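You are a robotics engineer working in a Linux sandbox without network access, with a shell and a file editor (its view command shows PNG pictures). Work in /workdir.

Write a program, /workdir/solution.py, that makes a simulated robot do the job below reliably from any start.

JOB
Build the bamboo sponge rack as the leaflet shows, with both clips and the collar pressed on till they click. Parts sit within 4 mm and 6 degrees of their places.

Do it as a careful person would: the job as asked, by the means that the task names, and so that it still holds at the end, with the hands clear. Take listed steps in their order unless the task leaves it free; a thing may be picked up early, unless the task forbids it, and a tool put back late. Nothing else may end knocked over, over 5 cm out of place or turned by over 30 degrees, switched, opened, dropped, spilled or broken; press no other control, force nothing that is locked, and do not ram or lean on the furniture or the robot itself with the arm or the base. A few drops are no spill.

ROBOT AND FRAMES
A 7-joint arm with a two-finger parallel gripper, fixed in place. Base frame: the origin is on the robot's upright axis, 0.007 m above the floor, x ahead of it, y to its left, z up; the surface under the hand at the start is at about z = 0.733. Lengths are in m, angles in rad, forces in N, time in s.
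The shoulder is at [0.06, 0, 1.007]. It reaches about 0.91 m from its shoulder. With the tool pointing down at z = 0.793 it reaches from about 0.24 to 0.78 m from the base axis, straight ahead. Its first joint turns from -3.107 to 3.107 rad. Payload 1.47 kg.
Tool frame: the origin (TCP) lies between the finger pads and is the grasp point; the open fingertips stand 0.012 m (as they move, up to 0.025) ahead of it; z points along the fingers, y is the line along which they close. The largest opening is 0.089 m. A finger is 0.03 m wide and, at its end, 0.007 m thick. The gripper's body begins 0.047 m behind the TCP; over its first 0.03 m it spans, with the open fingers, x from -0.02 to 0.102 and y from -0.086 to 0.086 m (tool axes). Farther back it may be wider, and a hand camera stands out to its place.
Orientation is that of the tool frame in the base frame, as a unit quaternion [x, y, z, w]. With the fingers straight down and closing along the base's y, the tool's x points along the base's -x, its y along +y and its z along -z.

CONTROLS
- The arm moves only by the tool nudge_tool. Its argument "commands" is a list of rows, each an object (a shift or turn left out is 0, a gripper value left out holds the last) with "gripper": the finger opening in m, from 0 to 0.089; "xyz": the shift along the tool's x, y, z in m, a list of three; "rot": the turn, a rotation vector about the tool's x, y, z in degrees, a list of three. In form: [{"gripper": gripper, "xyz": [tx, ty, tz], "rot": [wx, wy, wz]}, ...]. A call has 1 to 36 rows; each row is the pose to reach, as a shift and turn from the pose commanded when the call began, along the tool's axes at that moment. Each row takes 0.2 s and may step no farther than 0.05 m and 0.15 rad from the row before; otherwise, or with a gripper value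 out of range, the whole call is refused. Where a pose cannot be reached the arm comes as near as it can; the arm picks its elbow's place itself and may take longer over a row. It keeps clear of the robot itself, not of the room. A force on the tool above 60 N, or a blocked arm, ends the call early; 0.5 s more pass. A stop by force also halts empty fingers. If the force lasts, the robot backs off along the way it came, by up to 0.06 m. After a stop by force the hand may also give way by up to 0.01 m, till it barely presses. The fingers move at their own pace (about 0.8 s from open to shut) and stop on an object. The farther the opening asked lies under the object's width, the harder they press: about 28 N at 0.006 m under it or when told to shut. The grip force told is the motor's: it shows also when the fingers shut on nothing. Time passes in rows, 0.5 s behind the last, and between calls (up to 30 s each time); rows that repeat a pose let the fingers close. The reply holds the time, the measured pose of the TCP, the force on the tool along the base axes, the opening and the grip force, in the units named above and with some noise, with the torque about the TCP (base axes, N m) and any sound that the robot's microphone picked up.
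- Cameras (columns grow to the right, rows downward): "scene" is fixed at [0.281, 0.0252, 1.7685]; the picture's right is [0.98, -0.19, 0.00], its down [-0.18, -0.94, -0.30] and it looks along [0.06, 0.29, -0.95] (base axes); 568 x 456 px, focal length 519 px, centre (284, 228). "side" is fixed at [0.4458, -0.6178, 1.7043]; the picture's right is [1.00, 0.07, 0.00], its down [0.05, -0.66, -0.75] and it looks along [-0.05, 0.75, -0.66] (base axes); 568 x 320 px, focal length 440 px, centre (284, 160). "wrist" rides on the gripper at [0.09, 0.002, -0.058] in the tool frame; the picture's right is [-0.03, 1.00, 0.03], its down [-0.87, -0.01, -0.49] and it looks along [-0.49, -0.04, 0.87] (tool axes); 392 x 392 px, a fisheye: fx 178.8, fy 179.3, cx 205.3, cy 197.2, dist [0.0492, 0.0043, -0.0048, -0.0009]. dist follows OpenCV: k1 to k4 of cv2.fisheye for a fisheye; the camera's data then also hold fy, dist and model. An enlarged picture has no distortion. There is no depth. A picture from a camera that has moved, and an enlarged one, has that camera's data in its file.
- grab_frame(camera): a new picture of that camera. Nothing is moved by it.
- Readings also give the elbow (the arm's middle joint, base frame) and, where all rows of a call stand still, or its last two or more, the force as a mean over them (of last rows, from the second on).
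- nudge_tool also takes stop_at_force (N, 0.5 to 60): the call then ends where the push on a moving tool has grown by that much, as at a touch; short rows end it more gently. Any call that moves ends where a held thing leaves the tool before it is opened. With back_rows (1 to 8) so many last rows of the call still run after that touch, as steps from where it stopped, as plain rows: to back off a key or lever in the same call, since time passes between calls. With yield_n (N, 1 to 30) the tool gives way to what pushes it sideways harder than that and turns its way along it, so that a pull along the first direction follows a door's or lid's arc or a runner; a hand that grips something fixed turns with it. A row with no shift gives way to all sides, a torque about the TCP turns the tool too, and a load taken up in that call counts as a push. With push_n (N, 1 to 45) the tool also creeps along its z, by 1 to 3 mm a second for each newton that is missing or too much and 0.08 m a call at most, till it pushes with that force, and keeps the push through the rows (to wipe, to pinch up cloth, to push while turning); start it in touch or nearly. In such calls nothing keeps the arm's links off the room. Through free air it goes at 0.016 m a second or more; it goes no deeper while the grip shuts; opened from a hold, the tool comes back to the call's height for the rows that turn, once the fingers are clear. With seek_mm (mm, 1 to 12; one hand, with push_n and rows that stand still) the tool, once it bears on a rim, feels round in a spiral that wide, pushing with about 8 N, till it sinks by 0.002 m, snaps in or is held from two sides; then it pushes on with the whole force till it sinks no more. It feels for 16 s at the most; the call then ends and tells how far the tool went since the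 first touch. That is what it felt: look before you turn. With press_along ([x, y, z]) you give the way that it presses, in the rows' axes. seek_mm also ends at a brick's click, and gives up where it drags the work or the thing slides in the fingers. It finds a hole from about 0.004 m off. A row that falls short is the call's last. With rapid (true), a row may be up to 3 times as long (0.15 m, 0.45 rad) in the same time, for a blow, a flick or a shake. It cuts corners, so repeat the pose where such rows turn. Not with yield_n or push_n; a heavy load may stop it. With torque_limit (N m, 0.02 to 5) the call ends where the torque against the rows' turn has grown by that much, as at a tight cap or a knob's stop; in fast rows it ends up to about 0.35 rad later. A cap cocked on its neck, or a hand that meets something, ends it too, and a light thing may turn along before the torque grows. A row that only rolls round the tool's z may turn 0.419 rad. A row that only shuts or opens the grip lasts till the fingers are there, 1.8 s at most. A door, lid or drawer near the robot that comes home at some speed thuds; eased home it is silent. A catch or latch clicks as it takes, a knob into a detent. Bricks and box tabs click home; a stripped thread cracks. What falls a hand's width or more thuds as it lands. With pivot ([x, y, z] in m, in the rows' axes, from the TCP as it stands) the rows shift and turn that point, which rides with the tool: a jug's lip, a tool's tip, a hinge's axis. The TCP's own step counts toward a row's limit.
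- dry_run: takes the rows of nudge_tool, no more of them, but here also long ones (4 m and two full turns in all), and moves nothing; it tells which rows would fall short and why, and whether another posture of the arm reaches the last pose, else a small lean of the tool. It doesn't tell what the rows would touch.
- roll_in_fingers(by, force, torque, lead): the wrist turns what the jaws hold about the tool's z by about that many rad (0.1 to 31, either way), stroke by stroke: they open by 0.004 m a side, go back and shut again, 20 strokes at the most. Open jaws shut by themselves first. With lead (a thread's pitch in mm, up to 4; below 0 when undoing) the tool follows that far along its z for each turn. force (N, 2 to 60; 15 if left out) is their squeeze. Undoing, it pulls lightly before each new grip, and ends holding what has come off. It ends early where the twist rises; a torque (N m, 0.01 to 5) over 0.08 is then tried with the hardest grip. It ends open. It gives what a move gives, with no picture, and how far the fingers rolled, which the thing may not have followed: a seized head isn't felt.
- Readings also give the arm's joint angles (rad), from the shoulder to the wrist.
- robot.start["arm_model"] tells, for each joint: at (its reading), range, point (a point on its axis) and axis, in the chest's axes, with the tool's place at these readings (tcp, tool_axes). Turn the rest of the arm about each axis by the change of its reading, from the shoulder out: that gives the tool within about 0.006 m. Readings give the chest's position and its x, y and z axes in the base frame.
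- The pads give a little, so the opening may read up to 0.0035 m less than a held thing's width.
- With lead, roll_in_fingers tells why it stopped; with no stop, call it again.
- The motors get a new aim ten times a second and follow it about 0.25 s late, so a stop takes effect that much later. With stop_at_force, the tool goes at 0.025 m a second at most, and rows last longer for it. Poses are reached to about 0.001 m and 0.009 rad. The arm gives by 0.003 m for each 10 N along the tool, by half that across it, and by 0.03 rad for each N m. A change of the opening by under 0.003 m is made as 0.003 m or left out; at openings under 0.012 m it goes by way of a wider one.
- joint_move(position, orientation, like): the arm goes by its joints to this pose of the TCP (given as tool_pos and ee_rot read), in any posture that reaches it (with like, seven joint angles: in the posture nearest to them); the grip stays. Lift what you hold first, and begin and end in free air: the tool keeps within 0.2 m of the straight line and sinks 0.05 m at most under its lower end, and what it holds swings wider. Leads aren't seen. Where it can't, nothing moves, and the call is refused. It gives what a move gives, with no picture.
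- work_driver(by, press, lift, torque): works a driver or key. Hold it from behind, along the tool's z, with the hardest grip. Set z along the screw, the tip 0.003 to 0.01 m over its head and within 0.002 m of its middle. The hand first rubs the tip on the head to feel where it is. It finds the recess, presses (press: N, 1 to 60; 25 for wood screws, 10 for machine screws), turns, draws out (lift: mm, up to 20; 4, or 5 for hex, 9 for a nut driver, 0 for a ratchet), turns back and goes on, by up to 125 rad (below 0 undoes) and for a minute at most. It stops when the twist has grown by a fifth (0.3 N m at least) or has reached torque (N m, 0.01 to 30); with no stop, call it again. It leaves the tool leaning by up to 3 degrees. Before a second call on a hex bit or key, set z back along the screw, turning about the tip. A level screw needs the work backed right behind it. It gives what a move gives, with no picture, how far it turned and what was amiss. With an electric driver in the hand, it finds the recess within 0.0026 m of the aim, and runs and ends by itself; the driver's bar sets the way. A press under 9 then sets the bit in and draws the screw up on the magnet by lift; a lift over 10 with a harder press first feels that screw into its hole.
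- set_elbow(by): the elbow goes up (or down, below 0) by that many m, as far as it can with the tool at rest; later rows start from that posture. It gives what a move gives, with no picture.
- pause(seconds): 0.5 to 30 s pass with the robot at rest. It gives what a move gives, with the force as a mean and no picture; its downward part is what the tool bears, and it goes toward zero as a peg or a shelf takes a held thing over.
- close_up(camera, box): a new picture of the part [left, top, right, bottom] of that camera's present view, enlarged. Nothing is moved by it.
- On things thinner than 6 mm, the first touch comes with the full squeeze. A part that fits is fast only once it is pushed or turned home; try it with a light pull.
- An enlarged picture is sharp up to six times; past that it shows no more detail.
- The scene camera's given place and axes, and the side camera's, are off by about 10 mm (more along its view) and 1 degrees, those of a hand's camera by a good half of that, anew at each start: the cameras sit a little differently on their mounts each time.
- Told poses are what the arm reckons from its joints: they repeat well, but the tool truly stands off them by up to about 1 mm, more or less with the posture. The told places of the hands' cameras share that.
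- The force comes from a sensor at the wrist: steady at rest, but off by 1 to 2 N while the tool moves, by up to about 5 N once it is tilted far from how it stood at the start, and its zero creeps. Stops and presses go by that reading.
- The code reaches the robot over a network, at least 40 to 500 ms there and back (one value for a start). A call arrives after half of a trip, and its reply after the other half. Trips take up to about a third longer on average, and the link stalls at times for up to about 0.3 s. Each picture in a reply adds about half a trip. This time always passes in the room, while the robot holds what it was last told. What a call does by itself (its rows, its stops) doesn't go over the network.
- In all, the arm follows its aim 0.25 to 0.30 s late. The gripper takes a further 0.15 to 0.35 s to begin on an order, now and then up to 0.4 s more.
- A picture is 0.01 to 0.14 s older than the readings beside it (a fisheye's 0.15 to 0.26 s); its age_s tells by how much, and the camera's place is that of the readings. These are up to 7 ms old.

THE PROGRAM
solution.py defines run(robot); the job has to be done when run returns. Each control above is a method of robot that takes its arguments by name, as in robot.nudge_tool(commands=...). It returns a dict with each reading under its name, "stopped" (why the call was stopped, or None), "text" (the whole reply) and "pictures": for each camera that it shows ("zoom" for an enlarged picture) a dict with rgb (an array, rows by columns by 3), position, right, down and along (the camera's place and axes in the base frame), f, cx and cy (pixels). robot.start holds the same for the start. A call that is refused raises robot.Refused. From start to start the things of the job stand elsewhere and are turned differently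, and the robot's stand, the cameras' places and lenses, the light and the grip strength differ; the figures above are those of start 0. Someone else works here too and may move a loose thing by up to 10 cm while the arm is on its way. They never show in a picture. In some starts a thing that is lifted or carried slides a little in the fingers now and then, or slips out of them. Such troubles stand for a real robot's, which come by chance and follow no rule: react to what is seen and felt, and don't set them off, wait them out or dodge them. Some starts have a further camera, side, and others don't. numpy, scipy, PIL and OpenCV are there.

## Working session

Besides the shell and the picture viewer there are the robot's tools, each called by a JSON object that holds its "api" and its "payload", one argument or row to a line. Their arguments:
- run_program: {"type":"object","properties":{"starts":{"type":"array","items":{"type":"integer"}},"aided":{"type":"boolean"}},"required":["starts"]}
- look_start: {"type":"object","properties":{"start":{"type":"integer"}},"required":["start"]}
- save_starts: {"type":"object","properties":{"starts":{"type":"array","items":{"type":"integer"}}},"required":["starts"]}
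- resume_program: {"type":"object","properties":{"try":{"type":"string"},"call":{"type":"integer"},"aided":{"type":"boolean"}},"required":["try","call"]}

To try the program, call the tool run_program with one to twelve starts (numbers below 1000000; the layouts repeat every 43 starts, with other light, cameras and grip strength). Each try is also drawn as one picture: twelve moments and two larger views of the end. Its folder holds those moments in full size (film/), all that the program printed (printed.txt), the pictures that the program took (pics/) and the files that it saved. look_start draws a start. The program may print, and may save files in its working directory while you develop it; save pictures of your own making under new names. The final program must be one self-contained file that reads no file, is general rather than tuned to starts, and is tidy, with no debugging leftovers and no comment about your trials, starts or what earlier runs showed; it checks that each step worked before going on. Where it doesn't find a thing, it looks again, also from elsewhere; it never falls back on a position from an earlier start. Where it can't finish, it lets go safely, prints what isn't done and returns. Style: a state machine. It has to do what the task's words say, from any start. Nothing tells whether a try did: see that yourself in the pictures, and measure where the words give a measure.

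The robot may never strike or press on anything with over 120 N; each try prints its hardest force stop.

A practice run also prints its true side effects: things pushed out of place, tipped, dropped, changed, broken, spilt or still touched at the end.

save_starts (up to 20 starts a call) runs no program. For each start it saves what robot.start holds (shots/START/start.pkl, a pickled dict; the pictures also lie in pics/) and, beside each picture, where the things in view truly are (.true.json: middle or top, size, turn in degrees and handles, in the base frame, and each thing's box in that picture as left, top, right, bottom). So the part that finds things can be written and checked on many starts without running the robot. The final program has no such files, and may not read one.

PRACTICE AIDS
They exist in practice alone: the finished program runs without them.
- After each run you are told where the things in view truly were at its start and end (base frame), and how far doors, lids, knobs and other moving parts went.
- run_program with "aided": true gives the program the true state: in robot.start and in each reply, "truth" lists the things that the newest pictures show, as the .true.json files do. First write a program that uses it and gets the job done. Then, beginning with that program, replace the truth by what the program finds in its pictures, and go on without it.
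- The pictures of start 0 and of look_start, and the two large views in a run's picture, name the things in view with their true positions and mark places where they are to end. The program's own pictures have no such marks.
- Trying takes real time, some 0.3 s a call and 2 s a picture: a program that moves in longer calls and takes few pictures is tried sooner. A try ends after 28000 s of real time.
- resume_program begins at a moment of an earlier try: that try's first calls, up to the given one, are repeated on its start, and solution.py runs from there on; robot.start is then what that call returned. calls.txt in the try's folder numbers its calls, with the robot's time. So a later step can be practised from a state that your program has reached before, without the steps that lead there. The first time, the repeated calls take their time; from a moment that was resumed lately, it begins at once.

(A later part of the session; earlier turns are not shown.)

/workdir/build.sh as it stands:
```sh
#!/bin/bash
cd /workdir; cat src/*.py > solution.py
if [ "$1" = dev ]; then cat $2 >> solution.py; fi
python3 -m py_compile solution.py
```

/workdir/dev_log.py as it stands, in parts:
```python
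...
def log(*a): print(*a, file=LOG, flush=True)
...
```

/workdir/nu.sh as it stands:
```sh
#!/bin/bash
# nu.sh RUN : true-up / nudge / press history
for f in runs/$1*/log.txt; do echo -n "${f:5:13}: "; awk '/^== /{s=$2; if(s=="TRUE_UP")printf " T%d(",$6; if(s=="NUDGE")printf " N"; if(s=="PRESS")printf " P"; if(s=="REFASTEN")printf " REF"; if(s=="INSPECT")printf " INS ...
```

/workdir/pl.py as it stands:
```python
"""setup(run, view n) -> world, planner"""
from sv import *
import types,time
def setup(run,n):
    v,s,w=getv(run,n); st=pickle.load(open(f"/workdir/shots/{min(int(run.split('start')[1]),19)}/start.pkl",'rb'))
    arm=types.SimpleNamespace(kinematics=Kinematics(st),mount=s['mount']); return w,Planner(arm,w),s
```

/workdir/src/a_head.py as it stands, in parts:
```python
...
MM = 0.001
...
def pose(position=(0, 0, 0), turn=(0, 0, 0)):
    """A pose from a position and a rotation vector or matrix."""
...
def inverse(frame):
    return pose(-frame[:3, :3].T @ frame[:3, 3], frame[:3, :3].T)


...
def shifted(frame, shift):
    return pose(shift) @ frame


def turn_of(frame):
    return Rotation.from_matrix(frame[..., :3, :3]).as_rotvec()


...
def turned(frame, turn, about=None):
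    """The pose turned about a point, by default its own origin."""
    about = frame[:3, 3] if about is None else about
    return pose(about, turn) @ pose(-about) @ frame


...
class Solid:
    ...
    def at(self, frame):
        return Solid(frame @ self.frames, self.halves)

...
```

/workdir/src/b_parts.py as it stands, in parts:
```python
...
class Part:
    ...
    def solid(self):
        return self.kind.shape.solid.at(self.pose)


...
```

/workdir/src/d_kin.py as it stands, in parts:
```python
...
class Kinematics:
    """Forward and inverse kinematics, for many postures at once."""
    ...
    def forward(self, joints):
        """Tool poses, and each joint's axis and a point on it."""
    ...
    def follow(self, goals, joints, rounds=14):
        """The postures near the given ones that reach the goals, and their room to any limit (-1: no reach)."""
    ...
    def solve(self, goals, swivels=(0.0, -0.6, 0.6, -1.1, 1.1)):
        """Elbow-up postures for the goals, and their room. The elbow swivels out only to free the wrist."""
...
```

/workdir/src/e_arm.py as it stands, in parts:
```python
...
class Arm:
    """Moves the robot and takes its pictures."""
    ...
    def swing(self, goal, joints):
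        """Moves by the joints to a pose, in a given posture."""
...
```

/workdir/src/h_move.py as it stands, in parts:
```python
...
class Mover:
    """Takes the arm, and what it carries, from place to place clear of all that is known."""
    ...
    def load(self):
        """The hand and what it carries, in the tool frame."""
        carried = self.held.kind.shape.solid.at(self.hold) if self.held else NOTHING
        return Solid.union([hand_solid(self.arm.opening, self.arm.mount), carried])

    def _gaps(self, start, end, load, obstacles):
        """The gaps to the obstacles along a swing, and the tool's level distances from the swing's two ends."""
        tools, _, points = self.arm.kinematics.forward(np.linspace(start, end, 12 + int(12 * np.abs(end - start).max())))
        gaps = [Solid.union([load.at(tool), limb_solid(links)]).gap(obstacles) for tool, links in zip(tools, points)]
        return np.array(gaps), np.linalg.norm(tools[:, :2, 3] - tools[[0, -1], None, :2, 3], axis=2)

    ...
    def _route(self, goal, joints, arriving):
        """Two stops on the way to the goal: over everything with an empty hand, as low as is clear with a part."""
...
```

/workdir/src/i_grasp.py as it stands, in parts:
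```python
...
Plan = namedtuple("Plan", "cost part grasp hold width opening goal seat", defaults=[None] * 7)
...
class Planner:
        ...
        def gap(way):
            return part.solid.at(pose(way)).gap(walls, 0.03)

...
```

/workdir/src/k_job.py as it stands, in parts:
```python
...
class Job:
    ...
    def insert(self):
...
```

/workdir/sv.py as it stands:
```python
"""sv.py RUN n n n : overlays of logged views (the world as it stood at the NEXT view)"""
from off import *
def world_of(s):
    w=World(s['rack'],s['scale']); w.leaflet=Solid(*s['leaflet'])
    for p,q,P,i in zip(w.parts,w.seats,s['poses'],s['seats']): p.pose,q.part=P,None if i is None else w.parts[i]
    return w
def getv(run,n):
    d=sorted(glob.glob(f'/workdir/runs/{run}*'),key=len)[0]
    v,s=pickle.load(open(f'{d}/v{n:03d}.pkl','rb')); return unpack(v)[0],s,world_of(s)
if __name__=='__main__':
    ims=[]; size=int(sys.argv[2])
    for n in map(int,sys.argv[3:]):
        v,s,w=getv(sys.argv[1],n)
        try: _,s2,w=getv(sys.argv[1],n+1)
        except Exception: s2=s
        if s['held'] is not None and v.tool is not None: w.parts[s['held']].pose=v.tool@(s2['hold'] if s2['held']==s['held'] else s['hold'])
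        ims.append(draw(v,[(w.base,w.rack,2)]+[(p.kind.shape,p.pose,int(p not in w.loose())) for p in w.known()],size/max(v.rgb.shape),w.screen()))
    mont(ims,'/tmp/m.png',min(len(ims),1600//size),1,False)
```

{"api": "run_program", "payload": {
  "starts": [59,8,9,50,17,11,13,19]
}}

```text
start 59: the program ran to its end; ended at 1122 s after 810 calls; force stops 0; side effects: rack slat0 is still touched; sponge board was pushed out of place; picture: runs/034_start59/film.png
truly, at the start (base frame, m): end panel middle [0.589, 0.332, 0.816], turned 133.0 degrees; end panel middle [0.622, 0.298, 0.816], turned 133.0 degrees; slat middle [0.217, 0.462, 0.76], turned -46.0 degrees; slat middle [0.563, 0.526, 0.743], turned 130.0 degrees; slat middle [0.18, 0.756, 0.743], turned 52.0 degrees; slat middle [0.219, 0.657, 0.76], turned -137.0 degrees; cloth rail middle [0.192, 0.686, 0.758], turned -137.0 degrees; brush holder middle [0.722, 0.253, 0.795], turned 131.0 degrees; scourer holder middle [0.677, 0.189, 0.77], turned -69.0 degrees; rail clip middle [0.375, 0.301, 0.757], turned -167.0 degrees; rail clip middle [0.494, 0.233, 0.757], turned -18.0 degrees; brush collar middle [0.562, 0.137, 0.758], turned -40.0 degrees; rack base middle [0.421, 0.428, 0.765], turned -47.0 degrees; rack parts board middle [0.428, 0.435, 0.752], turned -47.0 degrees
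truly, at the end (base frame, m): end panel middle [0.262, 0.604, 0.829], turned -50.0 degrees; end panel middle [0.367, 0.481, 0.829], turned -50.0 degrees; slat middle [0.342, 0.533, 0.847], turned -48.0 degrees; slat middle [0.267, 0.502, 0.806], turned 130.0 degrees; slat middle [0.554, 0.247, 0.76], turned 90.0 degrees; slat middle [0.161, 0.724, 0.76], turned -138.0 degrees; cloth rail middle [0.133, 0.754, 0.758], turned -138.0 degrees; brush holder middle [0.663, 0.303, 0.795], turned 129.0 degrees; scourer holder middle [0.62, 0.237, 0.77], turned -70.0 degrees; rail clip middle [0.313, 0.361, 0.757], turned -167.0 degrees; rail clip middle [0.431, 0.29, 0.757], turned -21.0 degrees; brush collar middle [0.498, 0.193, 0.758], turned -41.0 degrees; rack base middle [0.341, 0.512, 0.765], turned -50.0 degrees; rack parts board middle [0.365, 0.498, 0.752], turned -48.0 degrees; rack leaflet middle [0.566, 0.746, 0.871], turned -43.0 degrees
Could not bring it over its goal: the arm was held up.
Could not bring it over its goal: the arm was held up.
Could not stand it on a free spot: the slat is not to be made out in the fingers.
Could not line it up with its seat and let it in: the seat of the slat is not to be made out.
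Could not line it up with its seat and let it in: the seat of the slat is not to be made out.
Could not line it up with its seat and let it in: the seat of the slat is not to be made out.
Could not line it up with its seat and let it in: the seat of the slat is not to be made out.
Could not line it up with its seat and let it in: the seat of the slat is not to be made out.
real 1250 troubles 8 open 9

start 8: the program ran to its end; ended at 863 s after 623 calls; force stops 0; side effects: none; picture: runs/034_start8/film.png
truly, at the start (base frame, m): end panel middle [0.608, 0.272, 0.809], turned 132.0 degrees; end panel middle [0.64, 0.212, 0.809], turned 134.0 degrees; slat middle [0.315, 0.479, 0.754], turned -136.0 degrees; slat middle [0.287, 0.508, 0.754], turned -136.0 degrees; slat middle [0.173, 0.618, 0.742], turned -141.0 degrees; slat middle [0.243, 0.548, 0.754], turned -137.0 degrees; cloth rail middle [0.204, 0.594, 0.752], turned -136.0 degrees; brush holder middle [0.678, 0.171, 0.788], turned -76.0 degrees; scourer holder middle [0.657, 0.074, 0.763], turned 2.0 degrees; rail clip middle [0.583, 0.04, 0.751], turned -76.0 degrees; rail clip middle [0.518, 0.144, 0.751], turned 55.0 degrees; brush collar middle [0.58, 0.374, 0.752], turned 133.0 degrees; rack base middle [0.437, 0.339, 0.758], turned -46.0 degrees; rack parts board middle [0.444, 0.346, 0.745], turned -46.0 degrees
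truly, at the end (base frame, m): end panel middle [0.353, 0.427, 0.823], turned -46.0 degrees; end panel middle [0.465, 0.311, 0.823], turned -46.0 degrees; slat middle [0.422, 0.381, 0.799], turned -46.0 degrees; slat middle [0.402, 0.362, 0.799], turned 134.0 degrees; slat middle [0.364, 0.325, 0.799], turned 134.0 degrees; slat middle [0.384, 0.344, 0.799], turned 134.0 degrees; cloth rail middle [0.449, 0.408, 0.875], turned 134.0 degrees; brush holder middle [0.541, 0.292, 0.801], turned -46.0 degrees; scourer holder middle [0.483, 0.235, 0.776], turned 29.0 degrees; rail clip middle [0.505, 0.35, 0.89], turned -46.0 degrees; rail clip middle [0.393, 0.466, 0.89], turned 134.0 degrees; brush collar middle [0.541, 0.292, 0.848], turned 122.0 degrees
real 1007 troubles 0 open 0

start 9: the program ran to its end; ended at 1333 s after 1035 calls; force stops 0; side effects: none; picture: runs/034_start9/film.png
truly, at the start (base frame, m): end panel middle [0.524, 0.306, 0.806], turned 142.0 degrees; end panel middle [0.56, 0.277, 0.806], turned 142.0 degrees; slat middle [0.212, 0.494, 0.752], turned -128.0 degrees; slat middle [0.181, 0.518, 0.752], turned -128.0 degrees; slat middle [0.151, 0.542, 0.752], turned -128.0 degrees; slat middle [0.12, 0.566, 0.752], turned -128.0 degrees; cloth rail middle [0.089, 0.591, 0.75], turned -128.0 degrees; brush holder middle [0.674, 0.258, 0.785], turned 41.0 degrees; scourer holder middle [0.598, 0.121, 0.761], turned -102.0 degrees; rail clip middle [0.479, 0.439, 0.749], turned -159.0 degrees; rail clip middle [0.47, 0.169, 0.749], turned 142.0 degrees; brush collar middle [0.528, 0.163, 0.75], turned 174.0 degrees
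truly, at the end (base frame, m): end panel middle [0.255, 0.449, 0.819], turned -38.0 degrees; end panel middle [0.379, 0.351, 0.819], turned -38.0 degrees; slat middle [0.328, 0.413, 0.796], turned 142.0 degrees; slat middle [0.296, 0.372, 0.796], turned 142.0 degrees; slat middle [0.312, 0.392, 0.796], turned 142.0 degrees; slat middle [0.28, 0.352, 0.796], turned 142.0 degrees; cloth rail middle [0.351, 0.443, 0.87], turned 142.0 degrees; brush holder middle [0.454, 0.341, 0.798], turned 85.0 degrees; scourer holder middle [0.404, 0.279, 0.774], turned -68.0 degrees; rail clip middle [0.413, 0.394, 0.886], turned 142.0 degrees; rail clip middle [0.289, 0.491, 0.885], turned 142.0 degrees; brush collar middle [0.454, 0.341, 0.843], turned -91.0 degrees
Could not find the base and calibrate the cameras on it: the wrist camera does not find the rack's base.
Could not line it up with its seat and let it in: the slat does not go in.
Could not take the part and lift it: the slat did not come up.
Could not take the part and lift it: the fingers missed the brush collar.
real 1674 troubles 4 open 0

start 50: the program ran to its end; ended at 885 s after 670 calls; force stops 0; side effects: none; picture: runs/034_start50/film.png
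truly, at the start (base frame, m): end panel middle [0.594, 0.264, 0.809], turned 136.0 degrees; end panel middle [0.628, 0.231, 0.809], turned 136.0 degrees; slat middle [0.295, 0.488, 0.753], turned -134.0 degrees; slat middle [0.267, 0.515, 0.753], turned -134.0 degrees; slat middle [0.238, 0.543, 0.753], turned -134.0 degrees; slat middle [0.21, 0.571, 0.753], turned -134.0 degrees; cloth rail middle [0.142, 0.632, 0.745], turned 25.0 degrees; brush holder middle [0.761, 0.175, 0.787], turned 162.0 degrees; scourer holder middle [0.652, 0.164, 0.762], turned 116.0 degrees; rail clip middle [0.483, 0.143, 0.75], turned 81.0 degrees; rail clip middle [0.572, 0.137, 0.75], turned 153.0 degrees; brush collar middle [0.56, 0.061, 0.751], turned -75.0 degrees; rack base middle [0.422, 0.352, 0.757], turned -44.0 degrees; rack parts board middle [0.428, 0.359, 0.744], turned -44.0 degrees
truly, at the end (base frame, m): end panel middle [0.335, 0.437, 0.822], turned -44.0 degrees; end panel middle [0.451, 0.325, 0.822], turned -44.0 degrees; slat middle [0.405, 0.394, 0.798], turned 136.0 degrees; slat middle [0.386, 0.375, 0.798], turned 136.0 degrees; slat middle [0.368, 0.356, 0.798], turned 136.0 degrees; slat middle [0.349, 0.336, 0.798], turned 136.0 degrees; cloth rail middle [0.432, 0.421, 0.874], turned -44.0 degrees; brush holder middle [0.527, 0.308, 0.801], turned 152.0 degrees; scourer holder middle [0.47, 0.249, 0.775], turned 104.0 degrees; rail clip middle [0.374, 0.477, 0.889], turned 136.0 degrees; rail clip middle [0.49, 0.365, 0.889], turned 136.0 degrees; brush collar middle [0.527, 0.308, 0.847], turned -51.0 degrees
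real 1065 troubles 0 open 0

start 17: the program ran to its end; ended at 859 s after 621 calls; force stops 0; side effects: none; picture: runs/034_start17/film.png
truly, at the start (base frame, m): end panel middle [0.568, 0.332, 0.812], turned 137.0 degrees; end panel middle [0.594, 0.315, 0.812], turned 139.0 degrees; slat middle [0.244, 0.558, 0.756], turned -131.0 degrees; slat middle [0.214, 0.585, 0.756], turned -131.0 degrees; slat middle [0.183, 0.612, 0.756], turned -131.0 degrees; slat middle [0.153, 0.638, 0.756], turned -131.0 degrees; cloth rail middle [0.035, 0.666, 0.742], turned -146.0 degrees; brush holder middle [0.719, 0.287, 0.791], turned -178.0 degrees; scourer holder middle [0.595, 0.234, 0.765], turned 47.0 degrees; rail clip middle [0.513, 0.478, 0.753], turned 67.0 degrees; rail clip middle [0.45, 0.202, 0.753], turned -148.0 degrees; brush collar middle [0.529, 0.14, 0.754], turned 18.0 degrees; rack base middle [0.379, 0.428, 0.76], turned -41.0 degrees; rack parts board middle [0.385, 0.435, 0.747], turned -41.0 degrees; rack leaflet middle [0.561, 0.673, 0.866], turned -48.0 degrees
truly, at the end (base frame, m): end panel middle [0.286, 0.509, 0.826], turned -41.0 degrees; end panel middle [0.409, 0.401, 0.826], turned -41.0 degrees; slat middle [0.359, 0.469, 0.802], turned 139.0 degrees; slat middle [0.341, 0.448, 0.802], turned 139.0 degrees; slat middle [0.323, 0.428, 0.802], turned 139.0 degrees; slat middle [0.305, 0.408, 0.802], turned 139.0 degrees; cloth rail middle [0.384, 0.498, 0.879], turned 139.0 degrees; brush holder middle [0.487, 0.388, 0.804], turned -146.0 degrees; scourer holder middle [0.432, 0.326, 0.779], turned 49.0 degrees; rail clip middle [0.446, 0.444, 0.894], turned 138.0 degrees; rail clip middle [0.323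, 0.552, 0.894], turned -41.0 degrees; brush collar middle [0.487, 0.388, 0.851], turned 26.0 degrees
real 970 troubles 0 open 0

start 11: the program ran to its end; ended at 776 s after 585 calls; force stops 0; side effects: none; picture: runs/034_start11/film.png
truly, at the start (base frame, m): end panel middle [0.624, 0.343, 0.817], turned 141.0 degrees; end panel middle [0.661, 0.313, 0.817], turned 141.0 degrees; slat middle [0.307, 0.537, 0.761], turned -129.0 degrees; slat middle [0.276, 0.562, 0.761], turned -129.0 degrees; slat middle [0.149, 0.682, 0.75], turned 62.0 degrees; slat middle [0.214, 0.612, 0.761], turned -129.0 degrees; cloth rail middle [0.182, 0.638, 0.759], turned -129.0 degrees; brush holder middle [0.561, 0.477, 0.796], turned -37.0 degrees; scourer holder middle [0.746, 0.336, 0.771], turned 81.0 degrees; rail clip middle [0.52, 0.525, 0.758], turned -77.0 degrees; rail clip middle [0.685, 0.205, 0.758], turned -120.0 degrees; brush collar middle [0.665, 0.152, 0.759], turned 95.0 degrees; rack base middle [0.445, 0.414, 0.766], turned -39.0 degrees; rack parts board middle [0.451, 0.422, 0.753], turned -39.0 degrees
truly, at the end (base frame, m): end panel middle [0.35, 0.491, 0.83], turned -39.0 degrees; end panel middle [0.476, 0.39, 0.83], turned -39.0 degrees; slat middle [0.424, 0.454, 0.807], turned -39.0 degrees; slat middle [0.407, 0.433, 0.807], turned 141.0 degrees; slat middle [0.374, 0.392, 0.807], turned -39.0 degrees; slat middle [0.391, 0.413, 0.807], turned 141.0 degrees; cloth rail middle [0.448, 0.484, 0.882], turned 141.0 degrees; brush holder middle [0.554, 0.38, 0.809], turned -50.0 degrees; scourer holder middle [0.501, 0.316, 0.784], turned 37.0 degrees; rail clip middle [0.385, 0.535, 0.898], turned -39.0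 degrees; rail clip middle [0.511, 0.433, 0.898], turned -39.0 degrees; brush collar middle [0.554, 0.38, 0.855], turned 123.0 degrees
real 855 troubles 0 open 0

start 13: the program ran to its end; ended at 1655 s after 1220 calls; force stops 0; side effects: none; picture: runs/034_start13/film.png
truly, at the start (base frame, m): end panel middle [0.588, 0.353, 0.814], turned 141.0 degrees; end panel middle [0.633, 0.329, 0.814], turned 142.0 degrees; slat middle [0.285, 0.595, 0.759], turned -134.0 degrees; slat middle [0.256, 0.622, 0.759], turned -134.0 degrees; slat middle [0.228, 0.649, 0.759], turned -134.0 degrees; slat middle [0.113, 0.732, 0.748], turned 36.0 degrees; cloth rail middle [0.17, 0.704, 0.757], turned -134.0 degrees; brush holder middle [0.727, 0.281, 0.793], turned -14.0 degrees; scourer holder middle [0.622, 0.248, 0.769], turned 41.0 degrees; rail clip middle [0.372, 0.34, 0.756], turned -143.0 degrees; rail clip middle [0.3, 0.399, 0.756], turned -17.0 degrees; brush collar middle [0.576, 0.151, 0.757], turned 55.0 degrees; rack base middle [0.41, 0.463, 0.764], turned -44.0 degrees; rack parts board middle [0.417, 0.469, 0.751], turned -44.0 degrees
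truly, at the end (base frame, m): end panel middle [0.323, 0.546, 0.827], turned -44.0 degrees; end panel middle [0.439, 0.436, 0.827], turned -44.0 degrees; slat middle [0.375, 0.484, 0.804], turned 136.0 degrees; slat middle [0.393, 0.503, 0.804], turned 136.0 degrees; slat middle [0.356, 0.465, 0.804], turned 136.0 degrees; slat middle [0.339, 0.446, 0.804], turned -44.0 degrees; cloth rail middle [0.419, 0.53, 0.879], turned 136.0 degrees; brush holder middle [0.514, 0.42, 0.806], turned 33.0 degrees; scourer holder middle [0.458, 0.362, 0.782], turned 76.0 degrees; rail clip middle [0.361, 0.586, 0.895], turned -44.0 degrees; rail clip middle [0.477, 0.475, 0.894], turned -44.0 degrees; brush collar middle [0.514, 0.42, 0.852], turned 84.0 degrees
Not sure: a rail clip is in its place, but was not heard to click.
real 1627 troubles 0 open 0

start 19: the program ran to its end; ended at 921 s after 638 calls; force stops 0; side effects: none; picture: runs/034_start19/film.png
truly, at the start (base frame, m): end panel middle [0.616, 0.291, 0.824], turned 132.0 degrees; end panel middle [0.66, 0.236, 0.824], turned 134.0 degrees; slat middle [0.326, 0.544, 0.767], turned -138.0 degrees; slat middle [0.298, 0.575, 0.767], turned -138.0 degrees; slat middle [0.33, 0.637, 0.767], turned -135.0 degrees; slat middle [0.15, 0.694, 0.755], turned 25.0 degrees; cloth rail middle [0.216, 0.668, 0.764], turned -138.0 degrees; brush holder middle [0.748, 0.24, 0.802], turned -54.0 degrees; scourer holder middle [0.665, 0.15, 0.776], turned 130.0 degrees; rail clip middle [0.589, 0.407, 0.764], turned 33.0 degrees; rail clip middle [0.518, 0.191, 0.764], turned -49.0 degrees; brush collar middle [0.594, 0.122, 0.765], turned 35.0 degrees
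truly, at the end (base frame, m): end panel middle [0.362, 0.489, 0.838], turned -48.0 degrees; end panel middle [0.473, 0.364, 0.838], turned -48.0 degrees; slat middle [0.431, 0.439, 0.814], turned 132.0 degrees; slat middle [0.369, 0.384, 0.814], turned 132.0 degrees; slat middle [0.39, 0.402, 0.814], turned 132.0 degrees; slat middle [0.41, 0.421, 0.814], turned -48.0 degrees; cloth rail middle [0.462, 0.465, 0.892], turned 132.0 degrees; brush holder middle [0.55, 0.341, 0.816], turned -11.0 degrees; scourer holder middle [0.488, 0.284, 0.79], turned 123.0 degrees; rail clip middle [0.516, 0.403, 0.908], turned -48.0 degrees; rail clip middle [0.406, 0.527, 0.908], turned -48.0 degrees; brush collar middle [0.55, 0.341, 0.864], turned 51.0 degrees
real 968 troubles 0 open 0
```

```bash
cd /workdir && ./nu.sh 034 | sed 's/ T[0-9]*(/ (/g' | cut -c1-900; f=runs/034_start59/log.txt; n=$(grep -n TROUBLE $f | head -1 | cut -d: -f1); grep -n "PLAN" $f | head -9 | cut -c1-170; sed -n "$((n-16)),$((n+14))p" $f | cut -c1-170
```

```text
034_start11/l:  (r-0.6)-0.2 0.0  P+snap (r-1.2)-0.3 0.0  (r-1.2)-0.3 0.4  P+snap (r-1.0)-0.2 0.4  (r-1.0)-0.3 0.7  (r0.4)-0.3 0.6  P+snap (r-0.2)-0.1 0.5  INSP (r0.2)-0.4 0.3  FIN
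034_start13/l:  (rNone) N (rNone) N (rNone) P+snap+POP (rNone) N (rNone) N (rNone) P+snap+POP (rNone) N (rNone) N (rNone) P+snap+POP (rNone) N (rNone) N (rNone) P+snap+POP (rNone) N (rNone) N (rNone) REF+snap+POP (rNone) (rNone) N (rNone) N (rNone) P+snap (rNone) N (rNone) N (rNone) (rNone) N (rNone) N (rNone) (rNone) N (rNone) N (rNone) P+snap (rNone) N (rNone) N (rNone) INSP (rNone) N (rNone) N (rNone) FIN
034_start17/l:  (r0.6)-0.4 0.0  P+snap (r5.6)4.9 0.0  N (r-1.0)-0.1 0.0  (r-0.8)-0.2 -0.5  P+snap (r0.0)-0.0 -0.2  (r0.0)-0.1 0.2  (r0.4)-0.3 0.3  P+snap (r-0.2)-0.2 0.2  INSP (r-0.2)-0.2 0.0  FIN
034_start19/l:  (r-2.4)0.3 0.0  N (r-0.6)-0.8 0.0  P+snap+POP (r-0.2)-0.3 0.0  P+snap+POP (r0.0)0.6 0.0  P+snap (r-0.4)0.0 0.0  (r0.2)0.1 -0.4  P+snap (r1.0)-0.1 0.2  (r0.4)-0.1 0.2  (r0.4)-0.1 0.2  P+snap (r0.2)-0.2 0.1  INSP (r0.2)-0.2 0.3  FIN
034_start50/l:  (r-0.6)-0.6 0.0  P+snap (r-0.6)-0.5 0.0  (r-1.0)-0.5 1.4  P+snap+POP (r-2.0)-0.4 1.1  N (r-0.2)-0.2 0.8  P+snap (r0.2)-0.3 0.8  (r-0.2)-0.4 0.9  (r-0.4)-0.3 0.9  P+snap (r0.4)-0.3 0.6  INSP (r-0.2)-0.3 0.7  FIN
034_start59/l: 
034_start8/lo:  (r1.6)-0.4 0.0  N (r-0.6)-0.1 0.0  P+snap (r-0.8)-0.4 0.0  (r-0.6)-0.2 0.7  P+snap (r-1.0)0.2 0.7  (r-1.0)0.0 0.6  (r-0.8)0.0 0.6  P+snap (r0.2)-0.2 0.7  INSP (r-0.2)-0.2 0.7  FIN
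034_start9/lo:  (r1.4)0.1 0.0  N (r-1.0)0.2 0.0  P+snap (r-0.8)-0.1 0.0  (r-0.4)-0.1 0.9  P+snap (r-2.4)-1.4 -1.2  N+POP+snap (r-2.4)-1.6 -1.7  N+POP (r0.2)-0.3 1.0  REF+snap+POP (r-4.8)0.4 0.3  N (r0.0)-0.4 1.0  (r0.4)-0.3 0.7  (r0.4)-0.3 0.6  P+snap (r0.8)-0.3 0.6  INSP (r0.8)-0.3 0.6  FIN
111:   PLAN slat seat None cost 0.0 from [ 26.1 170.6  -7.3] to [ 34.  188.9  -7.3] w 0 open 0 lean [14.3 14.3] tcp [-0.5 29.7 -6. ]
164:   PLAN slat seat None cost 6.8 from [ 33.4 190.7  -7.2] to [-171.   114.     4.2] w 21 open 37 lean [0.1 0.2] tcp [19.1 24.2  0.8]
200:   PLAN end panel seat 0 cost 0.6 from [185.2  57.3  66.5] to [-121.3    0.    79.8] w 10 open 26 lean [0.1 0. ] tcp [ 0.  56.  60.3]
256:   PLAN end panel seat 1 cost 1.3 from [232.8  56.5  66.9] to [40.2  0.  79.8] w 10 open 26 lean [0.  0.1] tcp [ 0.  56.  60.3]
352:   PLAN slat seat None cost 2.3 from [-172.6  114.1    3.8] to [256.6 -57.    4.2] w 21 open 37 lean [0.1 0.1] tcp [19.1 22.2 -0. ]
387:   PLAN end panel seat None cost 15.1 from [126.8 -41.5  15.5] to [-256.6  114.    66.5] w 36 open 52 lean [45.  54.8] tcp [-27.8  56.   34.4]
403:   PLAN end panel seat None cost 10.5 from [127.2 -44.6  25.3] to [-256.6  114.    66.5] w 36 open 52 lean [60. 41.] tcp [-23.2  56.    6.3]
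438:   PLAN end panel seat 1 cost 5.0 from [-256.7  114.5   67.2] to [40.2  0.  79.8] w 36 open 52 lean [30.  29.9] tcp [-6.1 56.  10.6]
487:   PLAN slat seat None cost 6.2 from [256.6 -57.2   4.5] to [256.6 -57.   97.8] w 21 open 37 lean [45.  44.7] tcp [99.  14.8 -0. ]
   board [0.56, 0.55, 0.25, 0.3, 0.31, 0.38, 0.19] 
   view 39 scene (456, 568)
   view 40 wrist (392, 392)
   recheck brush holder sure 0.64 n 257 moved [-0.3 -0.7 -0.4][0.4 0.1 0. ]
   recheck scourer holder sure 0.58 n 246 moved [-0.3 -0.8 -0.6][-0.   0.1  0. ]
   view 41 wrist (784, 316)
   recheck end panel sure 0.77 n 251 moved [-0.2 -0.2  0.2][0.3 0.1 0. ]
== GRASP real 409 sim 210.9
      t 213.8 at [232.8  -0.3 171.9] F [-0.2 -0.2  0.4] w 25.7  
      t 218.0 at [232.7  -0.1 127. ] F [-0.5 -0.6  0.2] w 25.7  
      t 220.0 at [232.7   0.1 127. ] F [-0.3 -0.4  0.3] w 9.6  
      t 222.4 at [232.5   0.1 156.8] F [-0.4 -0.3 -0.8] w 9.6  
== CARRY real 416 sim 222.4
      t 223.6 at [232.5   0.1 206.6] F [-0.1 -0.4 -0.2] w 9.6  
      t 226.6 at [ 77.7  48.1 199.5] F [-0.8  0.3 -0.1] w 0.0 STOP the held thing left the tool ['stopped: the held thing left the tool; the commanded pose is now the mea
      t 227.9 at [ 80.   47.9 199.3] F [-0.3 -0.1  0.3] w 0.0  
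   TROUBLE
== RECOVER real 422 sim 227.9
      t 229.9 at [ 80.   47.9 199.3] F [-0.5 -0.4  0.1] w 26.0  
      t 232.3 at [ 80.   47.9 229.4] F [-0.3 -0.1 -0.1] w 26.0  
== SURVEY real 423 sim 232.3
      t 234.1 at [ 385.5 -320.2  277.6] F [-0.6  0.   0. ] w 26.0  
      t 235.2 at [ 384.7 -318.5  277.7] F [ 0.1 -0.3  0.1] w 26.0  
   view 42 scene (456, 568)
   board [0.47, 0.47, 0.24, 0.23, 0.27, 0.22, 0.27] 
   view 43 scene (1362, 1703)
      t 240.9 at [-268.4   17.6  258.4] F [ 0.3 -0.1 -0.1] w 26.0  
      t 241.9 at [-268.6   17.3  258.8] F [-0.1 -0.3  0.2] w 26.0  
   view 44 wrist (730, 784)
      t 245.0 at [ 24.5  17.4 259.2] F [-0.3  0.  -0.3] w 26.0  
      t 246.1 at [ 24.5  17.4 259.2] F [-0.1 -0.1 -0.2] w 26.0  
```

```bash
cd /workdir && f=runs/034_start59/log.txt; sed -n '352,402p' $f | grep -v "view\|recheck" | sed 's/  */ /g; s/\[ /[/g; s/ real.*//' | cut -c1-150; grep -n "MOVED" $f | cut -c1-150; sed -n '487,$p' $f | grep -n "PLAN\|TROUBLE" | cut -c1-150 | head
```

```text
 PLAN slat seat None cost 2.3 from [-172.6 114.1 3.8] to [256.6 -57. 4.2] w 21 open 37 lean [0.1 0.1] tcp [19.1 22.2 -0. ]
== APPROACH
 t 282.5 at [301.6 17. 259.2] F [0. -0.1 0.2] w 36.9 
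 t 285.8 at [-190.7 109.1 204.5] F [-0.2 -0.1 0.2] w 36.9 
 t 286.9 at [-190.1 108.9 81.2] F [0. 0. 0.4] w 36.9 
 t 288.0 at [-190.3 108.6 81.1] F [-0.2 -0.4 0.5] w 36.9 
 board [0.56, 0.57, 0.18, 0.22, 0.2, 0.19, 0.3] 
== GRASP
 t 290.9 at [-189.4 109.3 71.9] F [0.1 -0.2 0.4] w 36.9 
 t 294.9 at [-190. 109. 27.] F [-0.1 -0.3 0.3] w 36.9 
 t 296.9 at [-190. 109. 26.9] F [-0.2 -0.5 0.2] w 20.8 
 t 299.3 at [-189.8 108.9 56.9] F [0. -0.5 0.2] w 20.8 
== CARRY
 t 300.9 at [-189.3 108.7 207.4] F [-0.2 -0.1 -0.6] w 20.8 
 t 303.8 at [252.2 -75.6 206.6] F [0. 0.1 0. ] w 20.8 
 t 310.4 at [252.2 -75.8 67.6] F [0.1 -0.3 0. ] w 20.8 
 board [0.54, 0.53, 0.3, 0.24, 0.26, 0.26, 0.28] 
== SET_DOWN
 hold sure [0.79] n 120 change [0.1 -0. 0. ][-0. -0.2 -0.2]
 t 314.4 at [252. -75.8 32. ] F [0.1 -0.4 0.2] w 20.8 
 t 317.2 at [252.2 -75.8 26.8] F [-0.3 -0.4 1.6] w 20.8 STOP stopped in row 11: touch 
 t 318.3 at [252.2 -75.7 26.8] F [-0.1 -0.5 0.3] w 20.8 
== RELEASE
 t 320.1 at [252.2 -75.7 26.8] F [0.1 -0.4 0. ] w 26.7 
 t 323.1 at [252.2 -76.3 81.9] F [-0.1 -0.3 0.1] w 26.7 
== CHOOSE
 PLAN end panel seat None cost 15.1 from [126.8 -41.5 15.5] to [-256.6 114. 66.5] w 36 open 52 lean [45. 54.8] tcp [-27.8 56. 34.4]
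== APPROACH
 t 325.4 at [252.7 -75.5 204.4] F [0. 0.3 0.4] w 26.7 
 t 327.4 at [252.8 -75.6 204.9] F [0.2 -0.4 0.2] w 52.1 
 t 330.4 at [191.4 -23.6 207.3] F [0.4 -0.2 0.4] w 52.1 
 t 335.9 at [191.6 -23.8 92.7] F [0.4 -0.5 0.4] w 52.1 
 board [0.54, 0.54, 0.32, 0.27, 0.27, 0.31, 0.24] 
 follow end panel sure 0.80 n 319 at [127.2 -44.6 25.3] up [-1. -0. -0.2]
== CHOOSE
773:   board [0.18, 0.42, 0.3, 0.33, 0.29, 0.31, 0.31] MOVED [-89.5  -3.2   0. ][ 0.   0.  -1.1]
1:   PLAN slat seat None cost 6.2 from [256.6 -57.2   4.5] to [256.6 -57.   97.8] w 21 open 37 lean [45.  44.7] tcp [99.  14.8 -0. ]
38:   PLAN slat seat 5 cost 3.5 from [256.3 -56.7  98.3] to [-40.6 -62.7  56.1] w 9 open 25 lean [60. 30.] tcp [ 9.4 -0.  22. ]
89:   PLAN slat seat None cost 6.7 from [-405.1   49.    -6.7] to [ 256.6 -114.    97.8] w 21 open 37 lean [45. 45.] tcp [-13.4 -25.3  -0. ]
125:   PLAN slat seat 4 cost 13.3 from [ 256.7 -113.8   98.4] to [-40.6 -36.1  56.1] w 9 open 25 lean [45.  44.8] tcp [-110.1   -0.    19.1]
148:   TROUBLE
160:   TROUBLE
196:   PLAN slat seat None cost 5.6 from [ 279.1 -136.5   10.5] to [256.6 -57.   97.8] w 9 open 19 lean [45.2 38.9] tcp [ 34.8  -0.  -16.6]
212:   PLAN slat seat None cost 6.2 from [ 274.1 -136.9   10.5] to [256.6 -57.   97.8] w 9 open 25 lean [45.2 38.8] tcp [ 34.8   0.  -16.5]
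247:   PLAN slat seat 4 cost 14.1 from [256.7 -57.   98. ] to [-40.6 -36.1  56.1] w 9 open 25 lean [45.  44.7] tcp [110.1   0.   19.1]
276:   TROUBLE
```

```bash
cd /workdir && f=runs/034_start59/log.txt; sed -n '611,648p;733,800p' $f | grep -v "view\|recheck\|verify" | sed 's/  */ /g; s/\[ /[/g; s/ real.*//' | cut -c1-150
```

```text
 PLAN slat seat 4 cost 13.3 from [256.7 -113.8 98.4] to [-40.6 -36.1 56.1] w 9 open 25 lean [45. 44.8] tcp [-110.1 -0. 19.1]
== APPROACH
 t 594.7 at [273.4 -96.4 277.6] F [-0.3 -0.7 0.1] w 26.7 
 t 596.1 at [273.4 -97.2 278.7] F [0.1 -0.7 0.1] w 23.9 
 t 598.2 at [242.8 -101.2 278.4] F [-0.1 -1.1 0.2] w 23.6 
 t 599.0 at [242.7 -101.1 263.7] F [0. -1. 0.5] w 23.9 
 t 600.1 at [242.7 -101. 264. ] F [-0.1 -0.9 0.3] w 23.9 
 board [0.51, 0.52, 0.32, 0.32, 0.31, 0.26, 0.24] 
== GRASP
 t 602.6 at [241.5 -100.5 252.8] F [0.1 -0.8 0.4] w 23.9 
 t 606.6 at [242. -100.5 207.7] F [0.1 -0.9 0.2] w 23.9 
 t 608.6 at [242. -100.5 207.8] F [0.1 -1. 0.7] w 8.4 
 t 611.0 at [242. -101.3 238.2] F [-0.1 -1. 0. ] w 8.4 
== CARRY
 t 613.0 at [242. -100.4 326.9] F [0.2 -0.9 0. ] w 8.4 
 t 616.0 at [70.9 -34.8 158.4] F [-1.1 -2.7 17.5] w 8.4 
 t 617.1 at [70.8 -34.8 158.3] F [-0.7 -2.5 17.4] w 8.4 
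 TROUBLE
== RECOVER
 board [0.51, 0.51, 0.34, 0.34, 0.16, 0.26, 0.3] 
 t 620.7 at [69.6 -35.9 169.1] F [0.1 -0.9 -0.2] w 8.4 
== CARRY
 t 623.9 at [242.3 -99.9 328.1] F [0. -0.8 0.2] w 8.4 
 t 628.0 at [242.5 -100.9 248.7] F [0.1 -0.7 0.1] w 8.4 
 board [0.49, 0.49, 0.32, 0.28, 0.28, 0.28, 0.17] 
== SET_DOWN
 TROUBLE
== RECOVER
 t 636.9 at [242.4 -100.4 140.5] F [0.1 -0.8 0.2] w 8.4 
 PLAN slat seat 4 cost 14.1 from [256.7 -57. 98. ] to [-40.6 -36.1 56.1] w 9 open 25 lean [45. 44.7] tcp [110.1 0. 19.1]
== APPROACH
 t 737.1 at [268.5 -67.3 325.4] F [0.3 -0.5 0.2] w 14.9 
 t 738.9 at [268.5 -67.3 325.4] F [-0.1 -0.7 0.1] w 24.8 
 t 742.5 at [243.5 -43.6 337.6] F [0.3 -0.6 -0.2] w 24.8 
 t 746.5 at [243.5 -44. 263.2] F [0.1 -0.9 0.2] w 24.8 
 board [0.5, 0.5, 0.32, 0.27, 0.28, 0.28, 0.29] 
== GRASP
 t 749.1 at [242.7 -44.7 252.7] F [0.3 -0.7 0.2] w 24.8 
 t 753.1 at [242.4 -44.5 207.8] F [0.3 -0.7 0.3] w 24.8 
 t 755.1 at [242.4 -44.5 207.9] F [0.3 -0.8 0.6] w 8.4 
 t 757.5 at [242.5 -44.5 238.1] F [0.3 -0.8 0. ] w 8.4 
== CARRY
 t 759.2 at [242.4 -44.8 368.2] F [0.2 -1.2 0.1] w 8.4 
 t 762.4 at [69.7 -36.3 189.3] F [0.3 -0.8 -0.1] w 8.7 
 t 766.3 at [69.7 -36.7 116.2] F [0.6 -0.8 1.1] w 8.7 
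 board [0.15, 0.33, 0.26, 0.34, 0.3, 0.12, 0.12] 
== INSERT
 hold sure [0.64] n 132 change [-0.9 -0.5 0.7][-0.9 -4.7 0.9]
 locate sure 0.08 n 422 off [-0.5 -3.5 -0.6][-0.1 0.1 -0.1] part-seat [2.6 5.5 32. ][0. -4.6 -1.3]
 TROUBLE
== RECOVER
 board [0.15, 0.34, 0.26, 0.32, 0.26, 0.3, 0.12] 
 t 770.1 at [69.4 -35.8 136. ] F [0.5 -0.9 -0.3] w 8.7 
== CARRY
 t 771.5 at [69.7 -36. 228.3] F [0.8 -0.9 -0.1] w 8.7 
 t 774.4 at [241.7 -43.5 387.6] F [0.1 -0.8 0.1] w 8.7 
 t 775.6 at [242.7 -43.6 249. ] F [0.6 -1.2 -0.1] w 8.7 
 t 776.7 at [242.1 -43.5 248.5] F [0.2 -0.7 0.2] w 8.7 
 board [0.18, 0.42, 0.3, 0.33, 0.29, 0.31, 0.31] MOVED [-89.5 -3.2 0. ][0. 0. -1.1]
== CARRY
 t 778.5 at [241.5 -43.2 248.6] F [0.4 -0.9 0.1] w 8.7 
 t 779.6 at [241.6 -43.3 248.6] F [0.5 -0.4 0.1] w 8.7 
 board [0.42, 0.3, 0.42, 0.29, 0.17, 0.17, 0.14] 
== SET_DOWN
 hold sure [0.9] n 133 change [1.2 0.1 0.4][0.1 -5. -0.1]
 t 783.2 at [242.2 -44. 214.9] F [0.3 -0.4 -0.1] w 8.7 
 t 786.0 at [242.6 -43.6 209.1] F [0.3 -0.8 0.7] w 8.4 STOP stopped in row 11: touch 
 t 787.1 at [242.6 -43.6 209.1] F [0.2 -0.7 0.4] w 8.4 
== RELEASE
 t 788.9 at [242.6 -43.6 209.1] F [0.4 -0.6 0.4] w 14.9 
 t 791.9 at [243.4 -42.9 263.9] F [0.2 -0.7 0.3] w 14.9 
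== CHOOSE
== SURVEY
 t 794.0 at [438.3 -260. 278. ] F [0.2 -0.6 0.3] w 14.9 
 t 795.0 at [439.3 -259.6 278.2] F [0.3 -0.8 0.3] w 14.9 
 board [0.31, 0.31, 0.22, 0.24, 0.33, 0.23, 0.19] 
 t 800.6 at [-269.8 16.9 258.3] F [0.7 -0.5 0. ] w 14.9 
 t 801.7 at [-268.5 17.1 259.3] F [0.5 -0.9 0.5] w 14.9 
 t 804.0 at [25.5 16.9 259.6] F [0.2 -0.4 0.4] w 14.9 
 t 805.0 at [25.3 17. 259.4] F [0. -0.6 0.5] w 14.9 
```

```bash
cd /workdir && f=runs/034_start59/log.txt; sed -n '611,636p;733,756p' $f | grep view | tr '\n' ' '; cat > /tmp/t.py <<'E'
import sys; sys.path.insert(0,'/workdir')
from pl import *
import re
K=Kinematics(pickle.load(open('shots/59/start.pkl','rb')))
L=open('runs/034_start59/log.txt').read().split('\n')
for a,b in ((611,636),(733,756)):
    ns=list(map(int,re.findall(r'view (\d+)','\n'.join(L[a:b]))))
    S=[getv('034_start59',n)[1] for n in ns]; s0=S[0]; k=[i for i,s in enumerate(S) if s['held'] is not None][0]; s1=S[k]; w=world_of(s1)
    rk=lambda T:(inverse(w.rack)@T)[:3,3]*1e3
    print('\nbefore',s0['joints'],'after',s1['joints'],[p.pose is None for p in w.parts].count(True))
    arm=types.SimpleNamespace(kinematics=K,mount=s0['mount'],opening=.0085,aim=shifted(s0['aim'],-.025*Z),joints=s0['joints'])
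    M=Mover(arm,w); M.held=w.parts[s1['held']]; M.hold=s1['hold']; p=Plan(*s1['plan'])
    G=shifted(p.goal,(M.held.kind.entry+.025)*Z)@inverse(M.hold); (j,),_=K.solve(G[None]); A,B=M._route(G,j,M.load()); print(rk(A[0]),A[1],rk(B[0]),B[1])
    print(M._gaps(A[1],B[1],M.load(),w.solid(but=[M.held]))[0][::3]*1e3)
    print(M._gaps(A[1],K.follow(B[0][None],s1['joints'])[0][0],M.load(),w.solid(but=[M.held]))[0][::3]*1e3)
E
python3 /tmp/t.py
```

```text
   view 90 scene (456, 568)    view 91 scene (456, 568)    view 92 wrist (716, 392)    view 93 scene (456, 568)    view 111 scene (456, 568)    view 112 scene (456, 568)    view 113 wrist (392, 392)    view 114 wrist (716, 392)    view 115 scene (456, 568) 
before [ 0.68  0.39  0.01  1.49 -0.59  1.77 -0.85] after [ 0.41  0.4   0.04  1.81  0.75  1.31 -2.22] 0
[ 242.98 -101.14  327.98] [ 0.69  0.39  0.01  1.34 -0.62  1.91 -0.94] [ 69.54 -36.11 149.53] [ 0.45  0.41  0.    1.82  0.77  1.3  -2.24]
[30.   30.   30.   28.19 30.   30.   30.   24.03 30.   30.  ]
[30.   30.   30.   27.73 30.   30.   30.   23.62 30.   30.  ]

before [ 0.67  0.63  0.04  1.14 -0.62  1.88 -0.9 ] after [ 0.4   0.46  0.07  1.84  0.76  1.23 -2.28] 0
[243.53 -43.98 388.01] [ 0.7   0.59  0.04  0.86 -0.7   2.04 -1.  ] [ 69.51 -36.11 209.59] [ 0.44  0.33  0.    1.76  0.74  1.41 -2.15]
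[30.   30.   30.   30.   23.29 28.84 30.   30.   30.   30.  ]
[30.   30.   30.   30.   23.2  28.96 30.   30.   30.   30.  ]
```

```bash
cd /workdir; cat >> /tmp/t.py <<'E'
    for z0,z1 in (((327,149.5),) if a==611 else ((368,189.3),)):
        a0=shifted(A[0],(z0-rk(A[0])[2])*MM*Z); b0=shifted(B[0],(z1-rk(B[0])[2])*MM*Z); ja=K.follow(a0[None],A[1])[0][0]; jb=K.follow(b0[None],B[1])[0][0]; obs=w.solid(but=[M.held])
        sl=M.held.kind.shape.solid.at(M.hold); ts=np.linspace(0,1,13)
        low=lambda T:(inverse(w.rack)@T@M.hold@pose(np.sign(-inverse(M.hold)[0,3])*.098*X))[:3,3]*1e3
        T1=K.forward(np.linspace(ja,jb,13))[0]; T2=[pose(a0[:3,3]+t*(b0-a0)[:3,3],turned(a0,t*turn_of(b0@inverse(a0)))[:3,:3]) for t in ts]
        for T in (T1,T2): print(np.array([round(sl.at(x).gap(obs,.06)*1e3) for x in T]),[tuple(map(int,low(x))) for x in T[3:10:2]])
    print([(p.kind.name[-5:],tuple(map(int,rk(p.pose)))) for p in w.parts])
E
python3 /tmp/t.py | grep -v "^before\|^\[ *2\|^\[30"
```

```text
[60 60 53 44 28 34 46 34 35 25 27 41 53] [(106, -133, 54), (15, -134, 49), (-58, -121, 64), (-108, -95, 90)]
[60 60 60 60 33  9  9 16 22 27 34 44 53] [(136, -70, 83), (58, -50, 78), (-11, -37, 84), (-72, -31, 99)]
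[('panel', (-121, 0, 79)), ('panel', (40, 0, 79)), ('older', (334, 100, 44)), ('older', (350, 23, 19)), ('ollar', (309, -97, 8)), (' clip', (61, -121, 7)), (' clip', (193, -80, 7)), ('slat', (-165, -126, 10)), ('slat', (-40, -62, 56)), ('slat', (-305, 8, 11)), ('slat', (255, -113, 97)), (' rail', (-345, 8, 8))]

[60 60 60 57 22 11 18 22 29 44 60 60 60] [(124, -61, 88), (33, -78, 78), (-43, -84, 92), (-99, -74, 121)]
[60 60 60 60 60 28 32 45 55 50 51 60 60] [(142, -4, 126), (62, 1, 119), (-9, 0, 125), (-71, -9, 139)]
[('panel', (-121, 0, 79)), ('panel', (40, 0, 79)), ('older', (331, 99, 44)), ('older', (346, 22, 19)), ('ollar', (309, -97, 8)), (' clip', (61, -121, 7)), (' clip', (192, -81, 7)), ('slat', (-165, -126, 10)), ('slat', (-40, -62, 56)), ('slat', (-305, 8, 10)), ('slat', (256, -57, 97)), (' rail', (-345, 8, 8))]
```

```bash
cd /workdir && cat > /tmp/xp.py <<'E'
import numpy as np
def run(robot):
    arm = Arm(robot); K = arm.kinematics
    A, B = np.array([.7,.59,.04,.86,-.7,2.04,-1.]), np.array([.44,.13,0,1.66,.74,1.41,-2.15])
    for q in (A, B, A, B, A, B, A):
        arm.swing(K.forward(q[None])[0][0], q); print(round(arm.reading['time_s'],2), np.round(arm.joints,2))
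    print(arm.reading['text'])
E
./build.sh dev /tmp/xp.py
```

```text
(no output)
```

{"api": "run_program", "payload": {
  "starts": [59],
  "aided": true
}}

```text
start 59: the program ran to its end; ended at 17 s after 9 calls; force stops 0; side effects: none; picture: runs/035_start59/film.png
truly, at the start (base frame, m): end panel middle [0.589, 0.332, 0.816], turned 133.0 degrees; end panel middle [0.622, 0.298, 0.816], turned 133.0 degrees; slat middle [0.217, 0.462, 0.76], turned -46.0 degrees; slat middle [0.563, 0.526, 0.743], turned 130.0 degrees; slat middle [0.18, 0.756, 0.743], turned 52.0 degrees; slat middle [0.219, 0.657, 0.76], turned -137.0 degrees; cloth rail middle [0.192, 0.686, 0.758], turned -137.0 degrees; brush holder middle [0.722, 0.253, 0.795], turned 131.0 degrees; scourer holder middle [0.677, 0.189, 0.77], turned -69.0 degrees; rail clip middle [0.375, 0.301, 0.757], turned -167.0 degrees; rail clip middle [0.494, 0.233, 0.757], turned -18.0 degrees; brush collar middle [0.562, 0.137, 0.758], turned -40.0 degrees; rack base middle [0.421, 0.428, 0.765], turned -47.0 degrees; rack parts board middle [0.428, 0.435, 0.752], turned -47.0 degrees
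truly, at the end (base frame, m): end panel middle [0.589, 0.332, 0.816], turned 133.0 degrees; end panel middle [0.622, 0.298, 0.816], turned 133.0 degrees; slat middle [0.217, 0.462, 0.76], turned -46.0 degrees; slat middle [0.563, 0.526, 0.743], turned 130.0 degrees; slat middle [0.18, 0.756, 0.743], turned 52.0 degrees; slat middle [0.219, 0.657, 0.76], turned -137.0 degrees; cloth rail middle [0.192, 0.686, 0.758], turned -137.0 degrees; brush holder middle [0.722, 0.253, 0.795], turned 131.0 degrees; scourer holder middle [0.677, 0.189, 0.77], turned -69.0 degrees; rail clip middle [0.375, 0.301, 0.757], turned -167.0 degrees; rail clip middle [0.494, 0.233, 0.757], turned -18.0 degrees; brush collar middle [0.562, 0.137, 0.758], turned -40.0 degrees
2.4 [ 0.7   0.59  0.04  0.86 -0.7   2.04 -1.  ]
4.8 [ 0.4   0.13  0.04  1.66  0.74  1.4  -2.15]
7.2 [ 0.71  0.58  0.02  0.87 -0.7   2.03 -1.  ]
9.7 [ 0.4   0.13  0.04  1.66  0.74  1.41 -2.15]
12.1 [ 0.71  0.59  0.01  0.86 -0.69  2.04 -1.01]
14.5 [ 0.41  0.13  0.04  1.66  0.74  1.4  -2.15]
16.9 [ 0.7   0.59  0.03  0.86 -0.69  2.04 -1.  ]
time_s: 16.9
tool_pos: [0.5563, 0.2216, 1.1377]
ee_rot: [0.678, 0.643, -0.204, 0.291]
ft_force: [0.4, 0.0, 0.1]
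ft_torque: [-0.03, 0.05, -0.07]
grip_width: 0.0887
finger_force: 0.0
joint angles: [0.703, 0.592, 0.03, 0.855, -0.691, 2.04, -1.0]
elbow: [0.217, 0.135, 1.2209]
chest position: [0.0, 0.0001, 1.0071]
chest axes: [[1.0, 0.0, 0.0], [0.0, 1.0, 0.0], [0.0, 0.0, 1.0]]
```

```bash
cd /workdir && ls runs/035_start59/film | head -30 | tr '\n' ' '; python3 -c "
from PIL import Image;import glob
print({Image.open(f).size for f in glob.glob('runs/035_start59/film/*.png')})"; ls runs/034_start59/film | head -14| tr '\n' ' '
```

```text
00_0s.png 01_0s.png 02_0s.png 03_0s.png 04_0s.png 05_7s.png 06_7s.png 07_14s.png 08_14s.png 09_14s.png 10_17s.png 11_17s.png {(640, 400)}
00_0s.png 01_31s.png 02_88s.png 03_129s.png 04_180s.png 05_282s.png 06_355s.png 07_503s.png 08_694s.png 09_906s.png 10_1005s.png 11_1122s.png 
```

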